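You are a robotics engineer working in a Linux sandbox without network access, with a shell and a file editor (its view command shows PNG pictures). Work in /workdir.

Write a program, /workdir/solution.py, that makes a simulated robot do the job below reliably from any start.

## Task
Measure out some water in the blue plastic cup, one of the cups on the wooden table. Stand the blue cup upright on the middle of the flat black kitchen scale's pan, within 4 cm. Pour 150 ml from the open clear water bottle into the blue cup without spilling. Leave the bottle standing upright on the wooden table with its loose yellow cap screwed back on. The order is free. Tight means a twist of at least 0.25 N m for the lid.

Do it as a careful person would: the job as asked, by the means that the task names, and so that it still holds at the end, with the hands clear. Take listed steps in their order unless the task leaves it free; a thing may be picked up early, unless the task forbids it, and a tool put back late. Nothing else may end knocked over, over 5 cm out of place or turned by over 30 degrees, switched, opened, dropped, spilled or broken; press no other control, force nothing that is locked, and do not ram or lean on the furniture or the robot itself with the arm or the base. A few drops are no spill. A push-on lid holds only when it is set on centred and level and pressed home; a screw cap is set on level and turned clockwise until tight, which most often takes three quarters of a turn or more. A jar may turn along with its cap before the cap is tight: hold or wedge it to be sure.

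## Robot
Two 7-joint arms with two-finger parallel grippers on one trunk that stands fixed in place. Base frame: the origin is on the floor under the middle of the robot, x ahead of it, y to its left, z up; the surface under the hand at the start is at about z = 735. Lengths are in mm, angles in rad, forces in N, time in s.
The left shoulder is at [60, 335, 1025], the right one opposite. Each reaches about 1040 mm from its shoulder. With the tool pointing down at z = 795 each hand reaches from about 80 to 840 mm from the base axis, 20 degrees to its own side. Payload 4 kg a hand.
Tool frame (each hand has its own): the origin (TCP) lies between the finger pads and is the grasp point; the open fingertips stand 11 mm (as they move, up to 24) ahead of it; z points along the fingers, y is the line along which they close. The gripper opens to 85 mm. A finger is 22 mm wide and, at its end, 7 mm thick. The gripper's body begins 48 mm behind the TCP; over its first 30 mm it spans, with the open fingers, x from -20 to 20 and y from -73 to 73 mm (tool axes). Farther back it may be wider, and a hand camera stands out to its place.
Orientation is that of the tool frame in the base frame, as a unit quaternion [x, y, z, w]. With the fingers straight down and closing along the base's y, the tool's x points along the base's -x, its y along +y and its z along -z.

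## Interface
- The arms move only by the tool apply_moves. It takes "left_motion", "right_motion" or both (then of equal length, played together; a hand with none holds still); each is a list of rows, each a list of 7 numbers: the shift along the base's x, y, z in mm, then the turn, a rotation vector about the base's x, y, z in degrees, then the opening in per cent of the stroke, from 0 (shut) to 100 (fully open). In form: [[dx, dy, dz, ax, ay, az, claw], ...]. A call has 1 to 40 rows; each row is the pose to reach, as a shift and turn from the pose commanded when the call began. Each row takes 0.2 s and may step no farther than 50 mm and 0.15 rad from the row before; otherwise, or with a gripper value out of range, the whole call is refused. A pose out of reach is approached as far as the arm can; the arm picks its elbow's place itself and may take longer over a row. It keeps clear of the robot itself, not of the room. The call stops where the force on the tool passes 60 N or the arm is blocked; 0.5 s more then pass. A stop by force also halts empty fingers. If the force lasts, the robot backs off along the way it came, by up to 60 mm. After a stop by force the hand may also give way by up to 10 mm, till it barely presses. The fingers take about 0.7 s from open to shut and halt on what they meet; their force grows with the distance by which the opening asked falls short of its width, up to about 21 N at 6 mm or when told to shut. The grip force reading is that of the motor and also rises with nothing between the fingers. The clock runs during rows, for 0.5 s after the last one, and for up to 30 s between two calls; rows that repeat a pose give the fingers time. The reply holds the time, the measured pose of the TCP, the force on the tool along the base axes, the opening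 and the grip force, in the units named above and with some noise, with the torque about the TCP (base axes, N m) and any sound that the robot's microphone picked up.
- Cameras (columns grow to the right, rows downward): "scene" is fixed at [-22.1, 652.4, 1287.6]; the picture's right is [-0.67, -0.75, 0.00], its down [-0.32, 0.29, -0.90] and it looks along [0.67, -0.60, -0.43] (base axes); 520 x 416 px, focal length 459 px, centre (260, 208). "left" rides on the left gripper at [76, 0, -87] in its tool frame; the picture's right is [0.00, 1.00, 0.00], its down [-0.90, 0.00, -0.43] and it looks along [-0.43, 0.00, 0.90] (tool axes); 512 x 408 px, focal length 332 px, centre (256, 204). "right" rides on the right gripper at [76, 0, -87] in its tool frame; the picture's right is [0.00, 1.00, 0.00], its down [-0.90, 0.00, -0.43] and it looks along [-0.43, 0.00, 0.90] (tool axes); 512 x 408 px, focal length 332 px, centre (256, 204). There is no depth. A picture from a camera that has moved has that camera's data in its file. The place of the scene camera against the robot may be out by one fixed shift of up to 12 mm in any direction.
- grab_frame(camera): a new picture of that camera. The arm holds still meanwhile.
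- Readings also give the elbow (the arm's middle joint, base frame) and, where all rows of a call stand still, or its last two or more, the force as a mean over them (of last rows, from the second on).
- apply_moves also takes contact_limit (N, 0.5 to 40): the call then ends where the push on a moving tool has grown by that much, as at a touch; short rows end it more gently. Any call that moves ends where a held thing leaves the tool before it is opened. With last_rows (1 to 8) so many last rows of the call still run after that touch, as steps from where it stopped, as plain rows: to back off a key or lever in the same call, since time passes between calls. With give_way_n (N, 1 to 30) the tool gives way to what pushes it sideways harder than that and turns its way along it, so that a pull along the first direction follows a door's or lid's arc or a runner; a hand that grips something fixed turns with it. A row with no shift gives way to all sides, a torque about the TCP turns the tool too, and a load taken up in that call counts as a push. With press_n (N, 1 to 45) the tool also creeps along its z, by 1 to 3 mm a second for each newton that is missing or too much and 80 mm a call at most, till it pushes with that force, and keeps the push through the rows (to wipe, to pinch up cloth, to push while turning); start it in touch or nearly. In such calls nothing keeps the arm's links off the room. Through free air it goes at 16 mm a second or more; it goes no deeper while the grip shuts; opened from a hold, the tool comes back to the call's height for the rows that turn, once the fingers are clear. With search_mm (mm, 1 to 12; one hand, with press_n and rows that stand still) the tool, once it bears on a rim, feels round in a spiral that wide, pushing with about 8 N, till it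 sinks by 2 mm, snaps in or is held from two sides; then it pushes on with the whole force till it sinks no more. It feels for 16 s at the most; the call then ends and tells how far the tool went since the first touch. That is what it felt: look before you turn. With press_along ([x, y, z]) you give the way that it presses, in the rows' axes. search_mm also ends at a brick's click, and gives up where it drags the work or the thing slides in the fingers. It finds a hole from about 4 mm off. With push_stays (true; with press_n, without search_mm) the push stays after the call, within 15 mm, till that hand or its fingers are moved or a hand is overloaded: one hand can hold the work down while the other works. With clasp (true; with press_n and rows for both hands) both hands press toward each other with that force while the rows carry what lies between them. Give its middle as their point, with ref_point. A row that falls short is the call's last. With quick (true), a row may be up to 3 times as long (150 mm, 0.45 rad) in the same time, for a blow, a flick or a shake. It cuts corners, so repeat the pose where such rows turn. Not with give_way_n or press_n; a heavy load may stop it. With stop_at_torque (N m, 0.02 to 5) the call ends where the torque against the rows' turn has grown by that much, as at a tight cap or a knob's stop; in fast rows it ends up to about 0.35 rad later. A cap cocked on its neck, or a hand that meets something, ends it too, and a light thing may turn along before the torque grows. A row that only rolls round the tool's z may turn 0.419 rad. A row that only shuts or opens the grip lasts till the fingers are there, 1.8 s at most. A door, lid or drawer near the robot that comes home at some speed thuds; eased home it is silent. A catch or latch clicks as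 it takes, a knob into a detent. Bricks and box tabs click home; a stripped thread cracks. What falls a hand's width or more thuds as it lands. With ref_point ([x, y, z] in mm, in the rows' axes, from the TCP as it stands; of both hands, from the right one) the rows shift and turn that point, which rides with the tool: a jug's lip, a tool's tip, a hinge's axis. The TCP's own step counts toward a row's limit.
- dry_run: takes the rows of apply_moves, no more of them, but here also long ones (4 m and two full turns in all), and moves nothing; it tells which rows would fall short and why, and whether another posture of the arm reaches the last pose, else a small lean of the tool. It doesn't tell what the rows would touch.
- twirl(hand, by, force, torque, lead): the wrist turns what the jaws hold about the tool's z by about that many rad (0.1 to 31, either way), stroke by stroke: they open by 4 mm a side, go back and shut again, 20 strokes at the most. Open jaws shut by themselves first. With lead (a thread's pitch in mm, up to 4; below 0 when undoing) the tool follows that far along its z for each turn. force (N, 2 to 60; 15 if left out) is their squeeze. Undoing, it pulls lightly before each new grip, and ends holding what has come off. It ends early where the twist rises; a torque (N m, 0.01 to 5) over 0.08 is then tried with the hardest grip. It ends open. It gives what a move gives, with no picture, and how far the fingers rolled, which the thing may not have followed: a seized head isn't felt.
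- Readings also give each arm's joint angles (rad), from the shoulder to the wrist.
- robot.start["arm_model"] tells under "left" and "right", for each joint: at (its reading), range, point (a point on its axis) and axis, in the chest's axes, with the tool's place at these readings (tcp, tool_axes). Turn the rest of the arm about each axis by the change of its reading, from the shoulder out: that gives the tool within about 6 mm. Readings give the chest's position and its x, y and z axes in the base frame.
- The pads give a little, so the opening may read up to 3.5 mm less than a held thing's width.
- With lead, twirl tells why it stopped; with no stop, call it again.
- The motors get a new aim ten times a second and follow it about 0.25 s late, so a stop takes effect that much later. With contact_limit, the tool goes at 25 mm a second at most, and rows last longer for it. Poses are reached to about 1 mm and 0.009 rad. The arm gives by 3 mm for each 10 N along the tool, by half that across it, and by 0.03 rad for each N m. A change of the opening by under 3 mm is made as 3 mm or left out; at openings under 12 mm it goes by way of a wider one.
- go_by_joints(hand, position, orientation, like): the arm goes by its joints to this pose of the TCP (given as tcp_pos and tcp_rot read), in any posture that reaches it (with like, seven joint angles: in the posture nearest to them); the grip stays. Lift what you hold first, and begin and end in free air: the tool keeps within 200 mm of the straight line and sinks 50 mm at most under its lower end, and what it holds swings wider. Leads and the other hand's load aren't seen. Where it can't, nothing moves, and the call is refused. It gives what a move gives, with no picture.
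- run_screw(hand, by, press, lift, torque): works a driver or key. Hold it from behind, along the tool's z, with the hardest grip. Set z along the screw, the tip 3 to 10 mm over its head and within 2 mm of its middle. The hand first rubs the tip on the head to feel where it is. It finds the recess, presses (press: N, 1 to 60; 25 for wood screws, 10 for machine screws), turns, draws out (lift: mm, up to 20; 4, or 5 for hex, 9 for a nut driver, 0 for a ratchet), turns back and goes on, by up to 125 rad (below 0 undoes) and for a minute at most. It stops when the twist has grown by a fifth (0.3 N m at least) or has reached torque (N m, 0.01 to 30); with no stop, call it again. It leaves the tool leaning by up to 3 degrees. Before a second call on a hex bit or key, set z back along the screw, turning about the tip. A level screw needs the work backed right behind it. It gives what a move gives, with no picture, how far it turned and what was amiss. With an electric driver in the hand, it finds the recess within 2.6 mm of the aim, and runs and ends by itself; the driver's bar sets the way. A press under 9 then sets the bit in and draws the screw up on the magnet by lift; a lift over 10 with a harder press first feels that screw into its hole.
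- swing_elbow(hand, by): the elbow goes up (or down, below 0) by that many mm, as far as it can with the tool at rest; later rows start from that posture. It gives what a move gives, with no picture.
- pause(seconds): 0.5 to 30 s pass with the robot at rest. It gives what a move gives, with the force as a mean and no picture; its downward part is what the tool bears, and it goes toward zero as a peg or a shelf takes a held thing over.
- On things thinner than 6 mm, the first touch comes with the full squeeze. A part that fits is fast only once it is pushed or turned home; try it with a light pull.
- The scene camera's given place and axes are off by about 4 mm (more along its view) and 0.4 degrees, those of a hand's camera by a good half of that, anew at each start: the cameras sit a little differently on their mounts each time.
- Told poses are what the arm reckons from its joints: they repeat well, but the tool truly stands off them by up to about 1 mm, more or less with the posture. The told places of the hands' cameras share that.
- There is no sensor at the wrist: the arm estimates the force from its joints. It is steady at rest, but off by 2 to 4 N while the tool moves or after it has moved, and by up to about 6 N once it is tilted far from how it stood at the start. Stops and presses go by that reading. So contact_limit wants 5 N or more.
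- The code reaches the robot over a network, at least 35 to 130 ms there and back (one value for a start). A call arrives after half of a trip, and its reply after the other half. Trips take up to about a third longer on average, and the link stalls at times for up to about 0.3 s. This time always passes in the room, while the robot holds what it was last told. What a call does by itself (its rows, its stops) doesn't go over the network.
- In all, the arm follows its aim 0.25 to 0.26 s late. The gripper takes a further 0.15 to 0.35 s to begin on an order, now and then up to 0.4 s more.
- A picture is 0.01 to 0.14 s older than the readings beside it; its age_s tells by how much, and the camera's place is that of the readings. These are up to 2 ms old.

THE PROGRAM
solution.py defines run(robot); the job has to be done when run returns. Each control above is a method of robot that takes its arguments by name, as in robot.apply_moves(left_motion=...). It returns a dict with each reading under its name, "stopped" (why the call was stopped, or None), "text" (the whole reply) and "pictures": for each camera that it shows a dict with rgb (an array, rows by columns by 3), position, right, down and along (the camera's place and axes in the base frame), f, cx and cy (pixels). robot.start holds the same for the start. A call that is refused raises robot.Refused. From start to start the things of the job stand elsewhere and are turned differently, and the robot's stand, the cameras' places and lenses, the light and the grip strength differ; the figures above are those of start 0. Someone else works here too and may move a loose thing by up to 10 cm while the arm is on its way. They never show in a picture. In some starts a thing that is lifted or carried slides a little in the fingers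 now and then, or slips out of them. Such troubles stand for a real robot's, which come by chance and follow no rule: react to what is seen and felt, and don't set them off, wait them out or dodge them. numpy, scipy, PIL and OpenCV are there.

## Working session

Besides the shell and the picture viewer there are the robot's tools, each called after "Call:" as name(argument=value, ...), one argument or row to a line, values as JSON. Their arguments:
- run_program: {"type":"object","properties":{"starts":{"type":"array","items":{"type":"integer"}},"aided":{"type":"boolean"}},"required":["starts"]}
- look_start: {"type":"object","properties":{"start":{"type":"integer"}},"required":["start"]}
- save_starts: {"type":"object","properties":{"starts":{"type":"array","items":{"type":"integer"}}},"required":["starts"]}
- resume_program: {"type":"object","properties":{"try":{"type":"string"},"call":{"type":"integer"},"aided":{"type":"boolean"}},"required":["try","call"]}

Start 0 reads:
t: 0.0
left_tcp_pos: [397.8, 229.2, 1112.8]
left_tcp_rot: [0.003, 1.0, 0.001, 0.0]
left_force: [0.0, 0.0, 0.0]
left_moment: [0.0, 0.0, 0.0]
left_finger_gap: 85.3
left_gripper_force: 0.2
left_joint angles: [-0.042, 0.11, -0.374, 1.536, 0.042, 1.504, 2.813]
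left_elbow: [103.9, 338.1, 1442.9]
right_tcp_pos: [430.5, -161.9, 1141.1]
right_tcp_rot: [0.0, 1.0, 0.0, 0.001]
right_force: [0.0, 0.0, 0.0]
right_moment: [0.0, 0.0, 0.0]
right_finger_gap: 85.3
right_gripper_force: 0.1
right_joint angles: [0.035, 0.264, -0.541, 1.285, 0.136, 1.627, 2.588]
right_elbow: [167.0, -332.8, 1432.0]
chest position: [0.0, 0.0, 1024.6]
chest axes: [[1.0, -0.0002, 0.0], [0.0002, 1.0, 0.0], [0.0, 0.0, 1.0]]
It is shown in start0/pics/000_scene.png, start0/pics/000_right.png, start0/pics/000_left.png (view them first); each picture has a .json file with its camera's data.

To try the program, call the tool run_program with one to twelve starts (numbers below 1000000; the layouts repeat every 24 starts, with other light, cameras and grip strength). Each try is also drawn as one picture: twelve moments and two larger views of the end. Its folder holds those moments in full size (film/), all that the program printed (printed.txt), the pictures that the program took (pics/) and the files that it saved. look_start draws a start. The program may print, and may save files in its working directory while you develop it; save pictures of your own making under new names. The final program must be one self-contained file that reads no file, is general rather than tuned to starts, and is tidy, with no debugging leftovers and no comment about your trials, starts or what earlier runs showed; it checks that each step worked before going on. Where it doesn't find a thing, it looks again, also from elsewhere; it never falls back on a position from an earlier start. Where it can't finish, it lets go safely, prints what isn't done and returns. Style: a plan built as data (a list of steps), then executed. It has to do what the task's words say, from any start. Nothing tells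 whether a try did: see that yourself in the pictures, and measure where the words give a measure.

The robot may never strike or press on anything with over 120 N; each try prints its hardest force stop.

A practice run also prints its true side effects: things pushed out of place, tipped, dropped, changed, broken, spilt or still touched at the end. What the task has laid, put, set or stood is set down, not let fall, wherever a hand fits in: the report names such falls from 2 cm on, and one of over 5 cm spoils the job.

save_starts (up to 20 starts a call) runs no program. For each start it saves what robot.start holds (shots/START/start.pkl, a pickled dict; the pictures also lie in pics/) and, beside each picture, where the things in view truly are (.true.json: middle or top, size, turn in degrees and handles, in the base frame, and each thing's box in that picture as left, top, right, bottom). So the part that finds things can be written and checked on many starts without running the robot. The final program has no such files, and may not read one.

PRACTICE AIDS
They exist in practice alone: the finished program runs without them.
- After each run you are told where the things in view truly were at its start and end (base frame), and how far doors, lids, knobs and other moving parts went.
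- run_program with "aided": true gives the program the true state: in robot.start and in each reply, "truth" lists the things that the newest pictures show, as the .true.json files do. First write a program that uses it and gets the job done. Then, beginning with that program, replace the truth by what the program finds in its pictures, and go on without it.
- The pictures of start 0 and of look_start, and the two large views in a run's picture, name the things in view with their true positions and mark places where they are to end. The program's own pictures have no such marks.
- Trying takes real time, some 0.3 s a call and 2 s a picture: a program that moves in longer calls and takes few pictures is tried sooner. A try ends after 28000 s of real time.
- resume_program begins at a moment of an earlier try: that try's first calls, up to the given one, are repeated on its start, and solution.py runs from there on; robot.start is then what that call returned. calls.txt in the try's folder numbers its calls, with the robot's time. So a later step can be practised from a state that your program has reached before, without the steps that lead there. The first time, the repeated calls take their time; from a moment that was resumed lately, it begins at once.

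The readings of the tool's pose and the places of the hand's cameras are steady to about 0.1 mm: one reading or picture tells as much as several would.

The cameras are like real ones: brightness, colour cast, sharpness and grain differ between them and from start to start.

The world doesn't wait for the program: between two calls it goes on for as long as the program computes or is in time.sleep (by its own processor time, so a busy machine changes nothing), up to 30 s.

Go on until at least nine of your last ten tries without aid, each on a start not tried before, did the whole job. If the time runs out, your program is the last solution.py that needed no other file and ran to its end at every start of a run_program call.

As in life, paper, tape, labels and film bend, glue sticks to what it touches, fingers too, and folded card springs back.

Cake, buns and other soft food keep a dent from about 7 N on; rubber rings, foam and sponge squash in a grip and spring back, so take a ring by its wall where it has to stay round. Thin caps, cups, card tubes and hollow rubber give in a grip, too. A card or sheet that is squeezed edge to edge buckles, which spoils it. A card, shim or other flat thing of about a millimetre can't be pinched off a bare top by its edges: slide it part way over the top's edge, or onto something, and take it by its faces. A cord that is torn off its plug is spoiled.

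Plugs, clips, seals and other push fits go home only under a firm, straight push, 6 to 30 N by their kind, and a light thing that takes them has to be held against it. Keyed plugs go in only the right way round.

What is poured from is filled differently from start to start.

```bash
cd /workdir; ls -laR . | head -50; cat start0/pics/*.json; nproc; python3 -c "import cv2, scipy, numpy; print(cv2.__version__, scipy.__version__, numpy.__version__)"
```

```text
.:
total 16
drwxr-xr-x  4 agent agent 4096 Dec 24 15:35 .
drwxr-xr-x 22 root  root  4096 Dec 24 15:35 ..
drwxr-xr-x  2 agent agent 4096 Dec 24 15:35 pics
drwxr-xr-x  3 agent agent 4096 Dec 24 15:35 start0

./pics:
total 8
drwxr-xr-x 2 agent agent 4096 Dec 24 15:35 .
drwxr-xr-x 4 agent agent 4096 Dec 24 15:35 ..

./start0:
total 12
drwxr-xr-x 3 agent agent 4096 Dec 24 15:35 .
drwxr-xr-x 4 agent agent 4096 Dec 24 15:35 ..
drwxr-xr-x 2 agent agent 4096 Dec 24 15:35 pics

./start0/pics:
total 820
drwxr-xr-x 2 agent agent   4096 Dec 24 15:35 .
drwxr-xr-x 3 agent agent   4096 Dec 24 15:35 ..
-rw-r--r-- 1 agent agent    195 Jan  1  1970 000_left.json
-rw-r--r-- 1 agent agent 252367 Jan  1  1970 000_left.png
-rw-r--r-- 1 agent agent    195 Jan  1  1970 000_right.json
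-rw-r--r-- 1 agent agent 258256 Jan  1  1970 000_right.png
-rw-r--r-- 1 agent agent    196 Jan  1  1970 000_scene.json
-rw-r--r-- 1 agent agent 301248 Jan  1  1970 000_scene.png
{"position": [322.0, 229.6, 1199.6], "right": [0.0038, 1.0, -0.0005], "down": [0.9023, -0.0032, 0.4311], "along": [0.4311, -0.0021, -0.9024], "f": 331.6, "cx": 256.0, "cy": 204.0, "age_s": 0.034}{"position": [355.1, -162.6, 1228.4], "right": [-0.0012, 1.0, -0.001], "down": [0.9019, 0.0016, 0.4318], "along": [0.4318, -0.0004, -0.9019], "f": 331.6, "cx": 256.0, "cy": 204.0, "age_s": 0.029}{"position": [-22.1, 652.4, 1287.6], "right": [-0.6657, -0.7463, 0.0], "down": [-0.3207, 0.2861, -0.9029], "along": [0.6738, -0.601, -0.4298], "f": 459.0, "cx": 260.0, "cy": 208.0, "age_s": 0.096}2
4.12.0 1.16.1 2.3.5
```

View /workdir/start0/pics/000_scene.png

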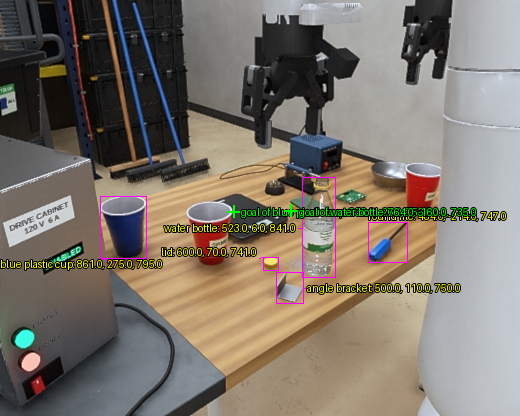

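View /workdir/start0/pics/000_right.png

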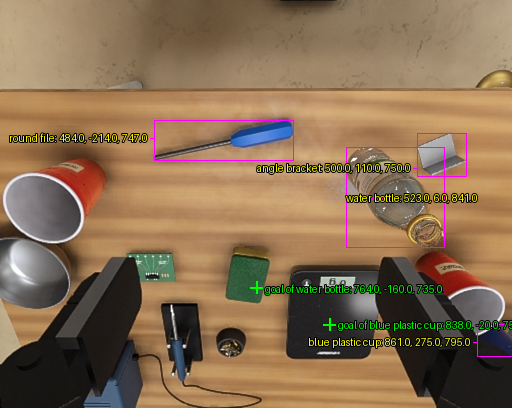

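View /workdir/start0/pics/000_left.png

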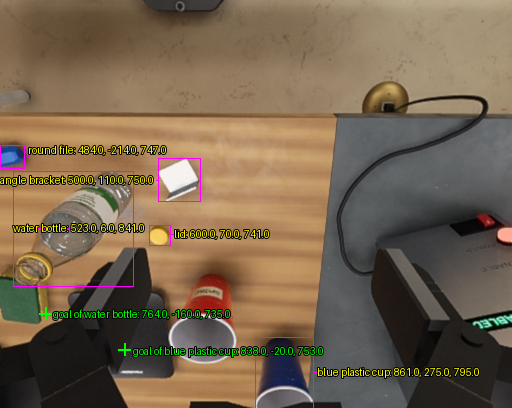

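Call:
save_starts(
  starts=[0,1,2,3,4,5,6,7,8,9,10,11,12,13,14,15,16,17,18,19],
)

```text
shots/0: start.pkl, pics/000_scene.true.json, pics/000_right.true.json, pics/000_left.true.json
shots/1: start.pkl, pics/000_scene.true.json, pics/000_right.true.json, pics/000_left.true.json
shots/2: start.pkl, pics/000_scene.true.json, pics/000_right.true.json, pics/000_left.true.json
shots/3: start.pkl, pics/000_scene.true.json, pics/000_right.true.json, pics/000_left.true.json
shots/4: start.pkl, pics/000_scene.true.json, pics/000_right.true.json, pics/000_left.true.json
shots/5: start.pkl, pics/000_scene.true.json, pics/000_right.true.json, pics/000_left.true.json
shots/6: start.pkl, pics/000_scene.true.json, pics/000_right.true.json, pics/000_left.true.json
shots/7: start.pkl, pics/000_scene.true.json, pics/000_right.true.json, pics/000_left.true.json
shots/8: start.pkl, pics/000_scene.true.json, pics/000_right.true.json, pics/000_left.true.json
shots/9: start.pkl, pics/000_scene.true.json, pics/000_right.true.json, pics/000_left.true.json
shots/10: start.pkl, pics/000_scene.true.json, pics/000_right.true.json, pics/000_left.true.json
shots/11: start.pkl, pics/000_scene.true.json, pics/000_right.true.json, pics/000_left.true.json
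shots/12: start.pkl, pics/000_scene.true.json, pics/000_right.true.json, pics/000_left.true.json
shots/13: start.pkl, pics/000_scene.true.json, pics/000_right.true.json, pics/000_left.true.json
shots/14: start.pkl, pics/000_scene.true.json, pics/000_right.true.json, pics/000_left.true.json
shots/15: start.pkl, pics/000_scene.true.json, pics/000_right.true.json, pics/000_left.true.json
shots/16: start.pkl, pics/000_scene.true.json, pics/000_right.true.json, pics/000_left.true.json
shots/17: start.pkl, pics/000_scene.true.json, pics/000_right.true.json, pics/000_left.true.json
shots/18: start.pkl, pics/000_scene.true.json, pics/000_right.true.json, pics/000_left.true.json
shots/19: start.pkl, pics/000_scene.true.json, pics/000_right.true.json, pics/000_left.true.json
```

Call:
save_starts(
  starts=[20,21,22,23],
)

```text
shots/20: start.pkl, pics/000_scene.true.json, pics/000_right.true.json, pics/000_left.true.json
shots/21: start.pkl, pics/000_scene.true.json, pics/000_right.true.json, pics/000_left.true.json
shots/22: start.pkl, pics/000_scene.true.json, pics/000_right.true.json, pics/000_left.true.json
shots/23: start.pkl, pics/000_scene.true.json, pics/000_right.true.json, pics/000_left.true.json
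```

```bash
cd /workdir; ls shots/0 shots/0/pics; cat shots/0/pics/*.true.json; python3 -c "
import pickle
d=pickle.load(open('shots/0/start.pkl','rb'))
for k,v in d.items():
    if k=='pictures':
        for c,p in v.items(): print(c,{a:(b if a!='rgb' else b.shape) for a,b in p.items()})
    else: print(k,':',v)
"; pip list 2>/dev/null
```

```text
shots/0:
pics
start.pkl

shots/0/pics:
000_left.json
000_left.png
000_left.true.json
000_right.json
000_right.png
000_right.true.json
000_scene.json
000_scene.png
000_scene.true.json
{"time_s": 0.0, "things": [{"name": "blue plastic cup", "centre": [861.0, 275.0, 795.0], "size": [99.0, 97.0, 120.0], "yaw": 162.0, "tilt": 0, "foot_top_z": [735.0, 855.0], "box": [255, 337, 313, 408]}, {"name": "kitchen scale pan", "top": [838.0, -20.0, 753.0], "size": [146.0, 140.0], "yaw": -90.0}, {"name": "water bottle", "centre": [523.0, 6.0, 841.0], "size": [64.0, 64.0, 213.0], "yaw": -110.0, "tilt": 0, "foot_top_z": [735.0, 948.0], "box": [13, 171, 133, 286]}, {"name": "wooden table extension", "top": [764.0, -160.0, 735.0], "size": [980.0, 700.0], "yaw": -90.0}, {"name": "round file", "centre": [484.0, -214.0, 747.0], "size": [210.0, 27.0, 23.0], "yaw": -78.0, "tilt": 0, "foot_top_z": [735.0, 758.0], "box": [0, 145, 24, 168]}, {"name": "angle bracket", "centre": [500.0, 110.0, 750.0], "size": [50.0, 40.0, 30.0], "yaw": -65.0, "tilt": 0, "foot_top_z": [735.0, 765.0], "box": [158, 158, 200, 201]}, {"name": "lid", "centre": [600.0, 70.0, 741.0], "size": [32.0, 32.0, 13.0], "yaw": -90.0, "tilt": 0, "foot_top_z": [735.0, 748.0], "box": [149, 225, 170, 245]}]}{"time_s": 0.0, "things": [{"name": "blue plastic cup", "centre": [861.0, 275.0, 795.0], "size": [99.0, 97.0, 120.0], "yaw": 162.0, "tilt": 0, "foot_top_z": [735.0, 855.0], "box": [477, 324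, 512, 356]}, {"name": "kitchen scale pan", "top": [838.0, -20.0, 753.0], "size": [146.0, 140.0], "yaw": -90.0}, {"name": "water bottle", "centre": [523.0, 6.0, 841.0], "size": [64.0, 64.0, 213.0], "yaw": -110.0, "tilt": 0, "foot_top_z": [735.0, 948.0], "box": [346, 147, 444, 247]}, {"name": "wooden table extension", "top": [764.0, -160.0, 735.0], "size": [980.0, 700.0], "yaw": -90.0}, {"name": "round file", "centre": [484.0, -214.0, 747.0], "size": [210.0, 27.0, 23.0], "yaw": -78.0, "tilt": 0, "foot_top_z": [735.0, 758.0], "box": [154, 120, 293, 160]}, {"name": "angle bracket", "centre": [500.0, 110.0, 750.0], "size": [50.0, 40.0, 30.0], "yaw": -65.0, "tilt": 0, "foot_top_z": [735.0, 765.0], "box": [417, 133, 466, 176]}, {"name": "lid", "centre": [600.0, 70.0, 741.0], "size": [32.0, 32.0, 13.0], "yaw": -90.0, "tilt": 0, "foot_top_z": [735.0, 748.0]}]}{"time_s": 0.0, "things": [{"name": "blue plastic cup", "centre": [861.0, 275.0, 795.0], "size": [99.0, 97.0, 120.0], "yaw": 162.0, "tilt": 0, "foot_top_z": [735.0, 855.0], "box": [100, 196, 146, 258]}, {"name": "kitchen scale pan", "top": [838.0, -20.0, 753.0], "size": [146.0, 140.0], "yaw": -90.0}, {"name": "water bottle", "centre": [523.0, 6.0, 841.0], "size": [64.0, 64.0, 213.0], "yaw": -110.0, "tilt": 0, "foot_top_z": [735.0, 948.0], "box": [302, 177, 335, 277]}, {"name": "wooden table extension", "top": [764.0, -160.0, 735.0], "size": [980.0, 700.0], "yaw": -90.0}, {"name": "round file", "centre": [484.0, -214.0, 747.0], "size": [210.0, 27.0, 23.0], "yaw": -78.0, "tilt": 0, "foot_top_z": [735.0, 758.0], "box": [368, 222, 407, 262]}, {"name": "angle bracket", "centre": [500.0, 110.0, 750.0], "size": [50.0, 40.0, 30.0], "yaw": -65.0, "tilt": 0, "foot_top_z": [735.0, 765.0], "box": [276, 272, 303, 303]}, {"name": "lid",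 "centre": [600.0, 70.0, 741.0], "size": [32.0, 32.0, 13.0], "yaw": -90.0, "tilt": 0, "foot_top_z": [735.0, 748.0], "box": [263, 257, 278, 270]}]}stopped : None
text : t: 0.0
left_tcp_pos: [397.8, 229.2, 1112.8]
left_tcp_rot: [0.003, 1.0, 0.001, 0.0]
left_force: [0.0, 0.0, 0.0]
left_moment: [0.0, 0.0, 0.0]
left_finger_gap: 85.3
left_gripper_force: 0.2
left_joint angles: [-0.042, 0.11, -0.374, 1.536, 0.042, 1.504, 2.813]
left_elbow: [103.9, 338.1, 1442.9]
right_tcp_pos: [430.5, -161.9, 1141.1]
right_tcp_rot: [0.0, 1.0, 0.0, 0.001]
right_force: [0.0, 0.0, 0.0]
right_moment: [0.0, 0.0, 0.0]
right_finger_gap: 85.3
right_gripper_force: 0.1
right_joint angles: [0.035, 0.264, -0.541, 1.285, 0.136, 1.627, 2.588]
right_elbow: [167.0, -332.8, 1432.0]
chest position: [0.0, 0.0, 1024.6]
chest axes: [[1.0, -0.0002, 0.0], [0.0002, 1.0, 0.0], [0.0, 0.0, 1.0]]
t : 0.0
left_tcp_pos : [397.8, 229.2, 1112.8]
left_tcp_rot : [0.003, 1.0, 0.001, 0.0]
left_force : [0.0, 0.0, 0.0]
left_moment : [0.0, 0.0, 0.0]
left_finger_gap : 85.3
left_gripper_force : 0.2
left_joint angles : [-0.042, 0.11, -0.374, 1.536, 0.042, 1.504, 2.813]
left_elbow : [103.9, 338.1, 1442.9]
right_tcp_pos : [430.5, -161.9, 1141.1]
right_tcp_rot : [0.0, 1.0, 0.0, 0.001]
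right_force : [0.0, 0.0, 0.0]
right_moment : [0.0, 0.0, 0.0]
right_finger_gap : 85.3
right_gripper_force : 0.1
right_joint angles : [0.035, 0.264, -0.541, 1.285, 0.136, 1.627, 2.588]
right_elbow : [167.0, -332.8, 1432.0]
chest position : [0.0, 0.0, 1024.6]
chest axes : [[1.0, -0.0002, 0.0], [0.0002, 1.0, 0.0], [0.0, 0.0, 1.0]]
scene {'position': array([ -22.1,  652.4, 1287.6]), 'right': array([-0.6657, -0.7463,  0.    ]), 'down': array([-0.3207,  0.2861, -0.9029]), 'along': array([ 0.6738, -0.601 , -0.4298]), 'f': 459.0, 'cx': 260.0, 'cy': 208.0, 'age_s': 0.096, 'rgb': (416, 520, 3)}
right {'position': array([ 355.1, -162.6, 1228.4]), 'right': array([-0.0012,  1.    , -0.001 ]), 'down': array([0.9019, 0.0016, 0.4318]), 'along': array([ 4.318e-01, -4.000e-04, -9.019e-01]), 'f': 331.6, 'cx': 256.0, 'cy': 204.0, 'age_s': 0.029, 'rgb': (408, 512, 3)}
left {'position': array([ 322. ,  229.6, 1199.6]), 'right': array([ 3.8e-03,  1.0e+00, -5.0e-04]), 'down': array([ 0.9023, -0.0032,  0.4311]), 'along': array([ 0.4311, -0.0021, -0.9024]), 'f': 331.6, 'cx': 256.0, 'cy': 204.0, 'age_s': 0.034, 'rgb': (408, 512, 3)}
arm_model : {'left': {'at': [-0.04259, 0.11013, -0.3742, 1.53589, 0.04119, 1.50378, 2.81365], 'range': [[-3.05433, 3.05433], [-2.19911, 2.19911], [-3.05433, 3.05433], [0.03491, 2.53073], [-3.05433, 3.05433], [-2.04204, 2.04204], [-3.05433, 3.05433]], 'point': [[60.0, 330.0, -128.4], [59.8, 335.4, 0.0], [82.6, 342.7, 209.1], [103.6, 337.7, 418.5], [298.1, 263.8, 404.7], [398.0, 229.1, 397.5], [397.9, 229.2, 230.0]], 'axis': [[0.0, 0.0, -1.0], [-0.0425, 0.9991, 0.0], [0.1098, 0.0047, 0.9939], [0.3235, 0.9454, -0.0402], [0.9431, -0.3256, -0.0675], [0.3264, 0.9452, 0.001], [-0.0001, 0.0011, -1.0]], 'slides': [False, False, False, False, False, False, False], 'tcp': [397.9,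 229.3, 88.0], 'tool_axes': [[-1.0, 0.0045, 0.0002], [0.0045, 1.0, 0.0011], [-0.0001, 0.0011, -1.0]]}, 'right': {'at': [0.03543, 0.26424, -0.54158, 1.28509, 0.13561, 1.62734, 2.5885], 'range': [[-3.05433, 3.05433], [-2.19911, 2.19911], [-3.05433, 3.05433], [0.03491, 2.53073], [-3.05433, 3.05433], [-2.04204, 2.04204], [-3.05433, 3.05433]], 'point': [[60.0, -330.0, -128.4], [60.2, -335.4, 0.0], [115.3, -339.8, 203.1], [166.9, -332.5, 407.0], [340.5, -217.7, 419.8], [430.4, -162.0, 425.9], [430.4, -161.8, 258.5]], 'axis': [[0.0, 0.0, 1.0], [-0.0353, 0.9994, 0.0], [-0.261, -0.0092, -0.9653], [-0.5276, 0.8387, 0.1346], [-0.8492, -0.525, -0.0574], [-0.5258, 0.8506, -0.0004], [-0.0009, -0.0002, 1.0]], 'slides': [False, False, False, False, False, False, False], 'tcp': [430.6, -161.8, 116.4], 'tool_axes': [[-1.0, -0.0005, -0.0009], [-0.0005, 1.0, 0.0002], [0.0009, 0.0002, -1.0]]}}
```

```bash
cd /workdir; mkdir -p dev; cat > dev/summ.py <<'E'
import json,pickle,sys,glob
for s in range(24):
    d=pickle.load(open(f'shots/{s}/start.pkl','rb'))
    th={}
    for c in ['scene','left','right']:
        for t in json.load(open(f'shots/{s}/pics/000_{c}.true.json'))['things']:
            th.setdefault(t['name'],t)
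    print('---',s,'L',d['left_tcp_pos'],d['left_tcp_rot'],'R',d['right_tcp_pos'],d['right_tcp_rot'],'chest',d['chest position'], 'cam',d['pictures']['scene']['position'],d['pictures']['scene']['f'],d['pictures']['left']['f'])
    for n,t in th.items():
        print('   ',n,t.get('centre',t.get('top')),t['size'],t['yaw'],t.get('foot_top_z'))
E
python3 dev/summ.py
```

```text
--- 0 L [397.8, 229.2, 1112.8] [0.003, 1.0, 0.001, 0.0] R [430.5, -161.9, 1141.1] [0.0, 1.0, 0.0, 0.001] chest [0.0, 0.0, 1024.6] cam [ -22.1  652.4 1287.6] 459.0 331.6
    blue plastic cup [861.0, 275.0, 795.0] [99.0, 97.0, 120.0] 162.0 [735.0, 855.0]
    kitchen scale pan [838.0, -20.0, 753.0] [146.0, 140.0] -90.0 None
    water bottle [523.0, 6.0, 841.0] [64.0, 64.0, 213.0] -110.0 [735.0, 948.0]
    wooden table extension [764.0, -160.0, 735.0] [980.0, 700.0] -90.0 None
    round file [484.0, -214.0, 747.0] [210.0, 27.0, 23.0] -78.0 [735.0, 758.0]
    angle bracket [500.0, 110.0, 750.0] [50.0, 40.0, 30.0] -65.0 [735.0, 765.0]
    lid [600.0, 70.0, 741.0] [32.0, 32.0, 13.0] -90.0 [735.0, 748.0]
--- 1 L [394.8, 235.9, 1177.5] [0.0, 1.0, 0.0, 0.0] R [442.1, -126.0, 1134.7] [-0.001, 1.0, 0.0, 0.0] chest [0.1, -0.1, 1024.9] cam [1212.7  476.8 1647.2] 404.0 331.6
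    blue plastic cup [957.0, 177.0, 795.0] [99.0, 97.0, 120.0] 139.0 [735.0, 855.0]
    kitchen scale pan [788.0, -70.0, 753.0] [146.0, 140.0] -90.0 None
    water bottle [542.0, 108.0, 841.0] [64.0, 64.0, 213.0] 132.0 [735.0, 948.0]
    wooden table extension [714.0, -210.0, 735.0] [980.0, 700.0] -90.0 None
    round file [434.0, -264.0, 747.0] [210.0, 27.0, 23.0] -78.0 [735.0, 758.0]
    lid [550.0, 20.0, 741.0] [32.0, 32.0, 13.0] -90.0 [735.0, 748.0]
    angle bracket [450.0, 60.0, 750.0] [50.0, 40.0, 30.0] -65.0 [735.0, 765.0]Traceback (most recent call last):
  File "/workdir/dev/summ.py", line 10, in <module>
    print('   ',n,t.get('centre',t.get('top')),t['size'],t['yaw'],t.get('foot_top_z'))
                                               ~^^^^^^^^
KeyError: 'size'
```

```bash
cd /workdir; cat > dev/mont.py <<'E'
import pickle,numpy as np,cv2,sys
for g in range(8):
    rows=[]
    for s in range(g*3,g*3+3):
        d=pickle.load(open(f'shots/{s}/start.pkl','rb'))
        ims=[]
        for c in ['scene','right','left']:
            im=d['pictures'][c]['rgb'][:,:,::-1].copy()
            o=np.zeros((416,520,3),np.uint8); o[:im.shape[0],:im.shape[1]]=im
            cv2.putText(o,f'{s} {c}',(5,15),0,0.5,(0,255,0),1)
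            ims.append(o)
        rows.append(np.hstack(ims))
    cv2.imwrite(f'dev/m{g}.png',np.vstack(rows))
E
python3 dev/mont.py
```

```text
(no output)
```

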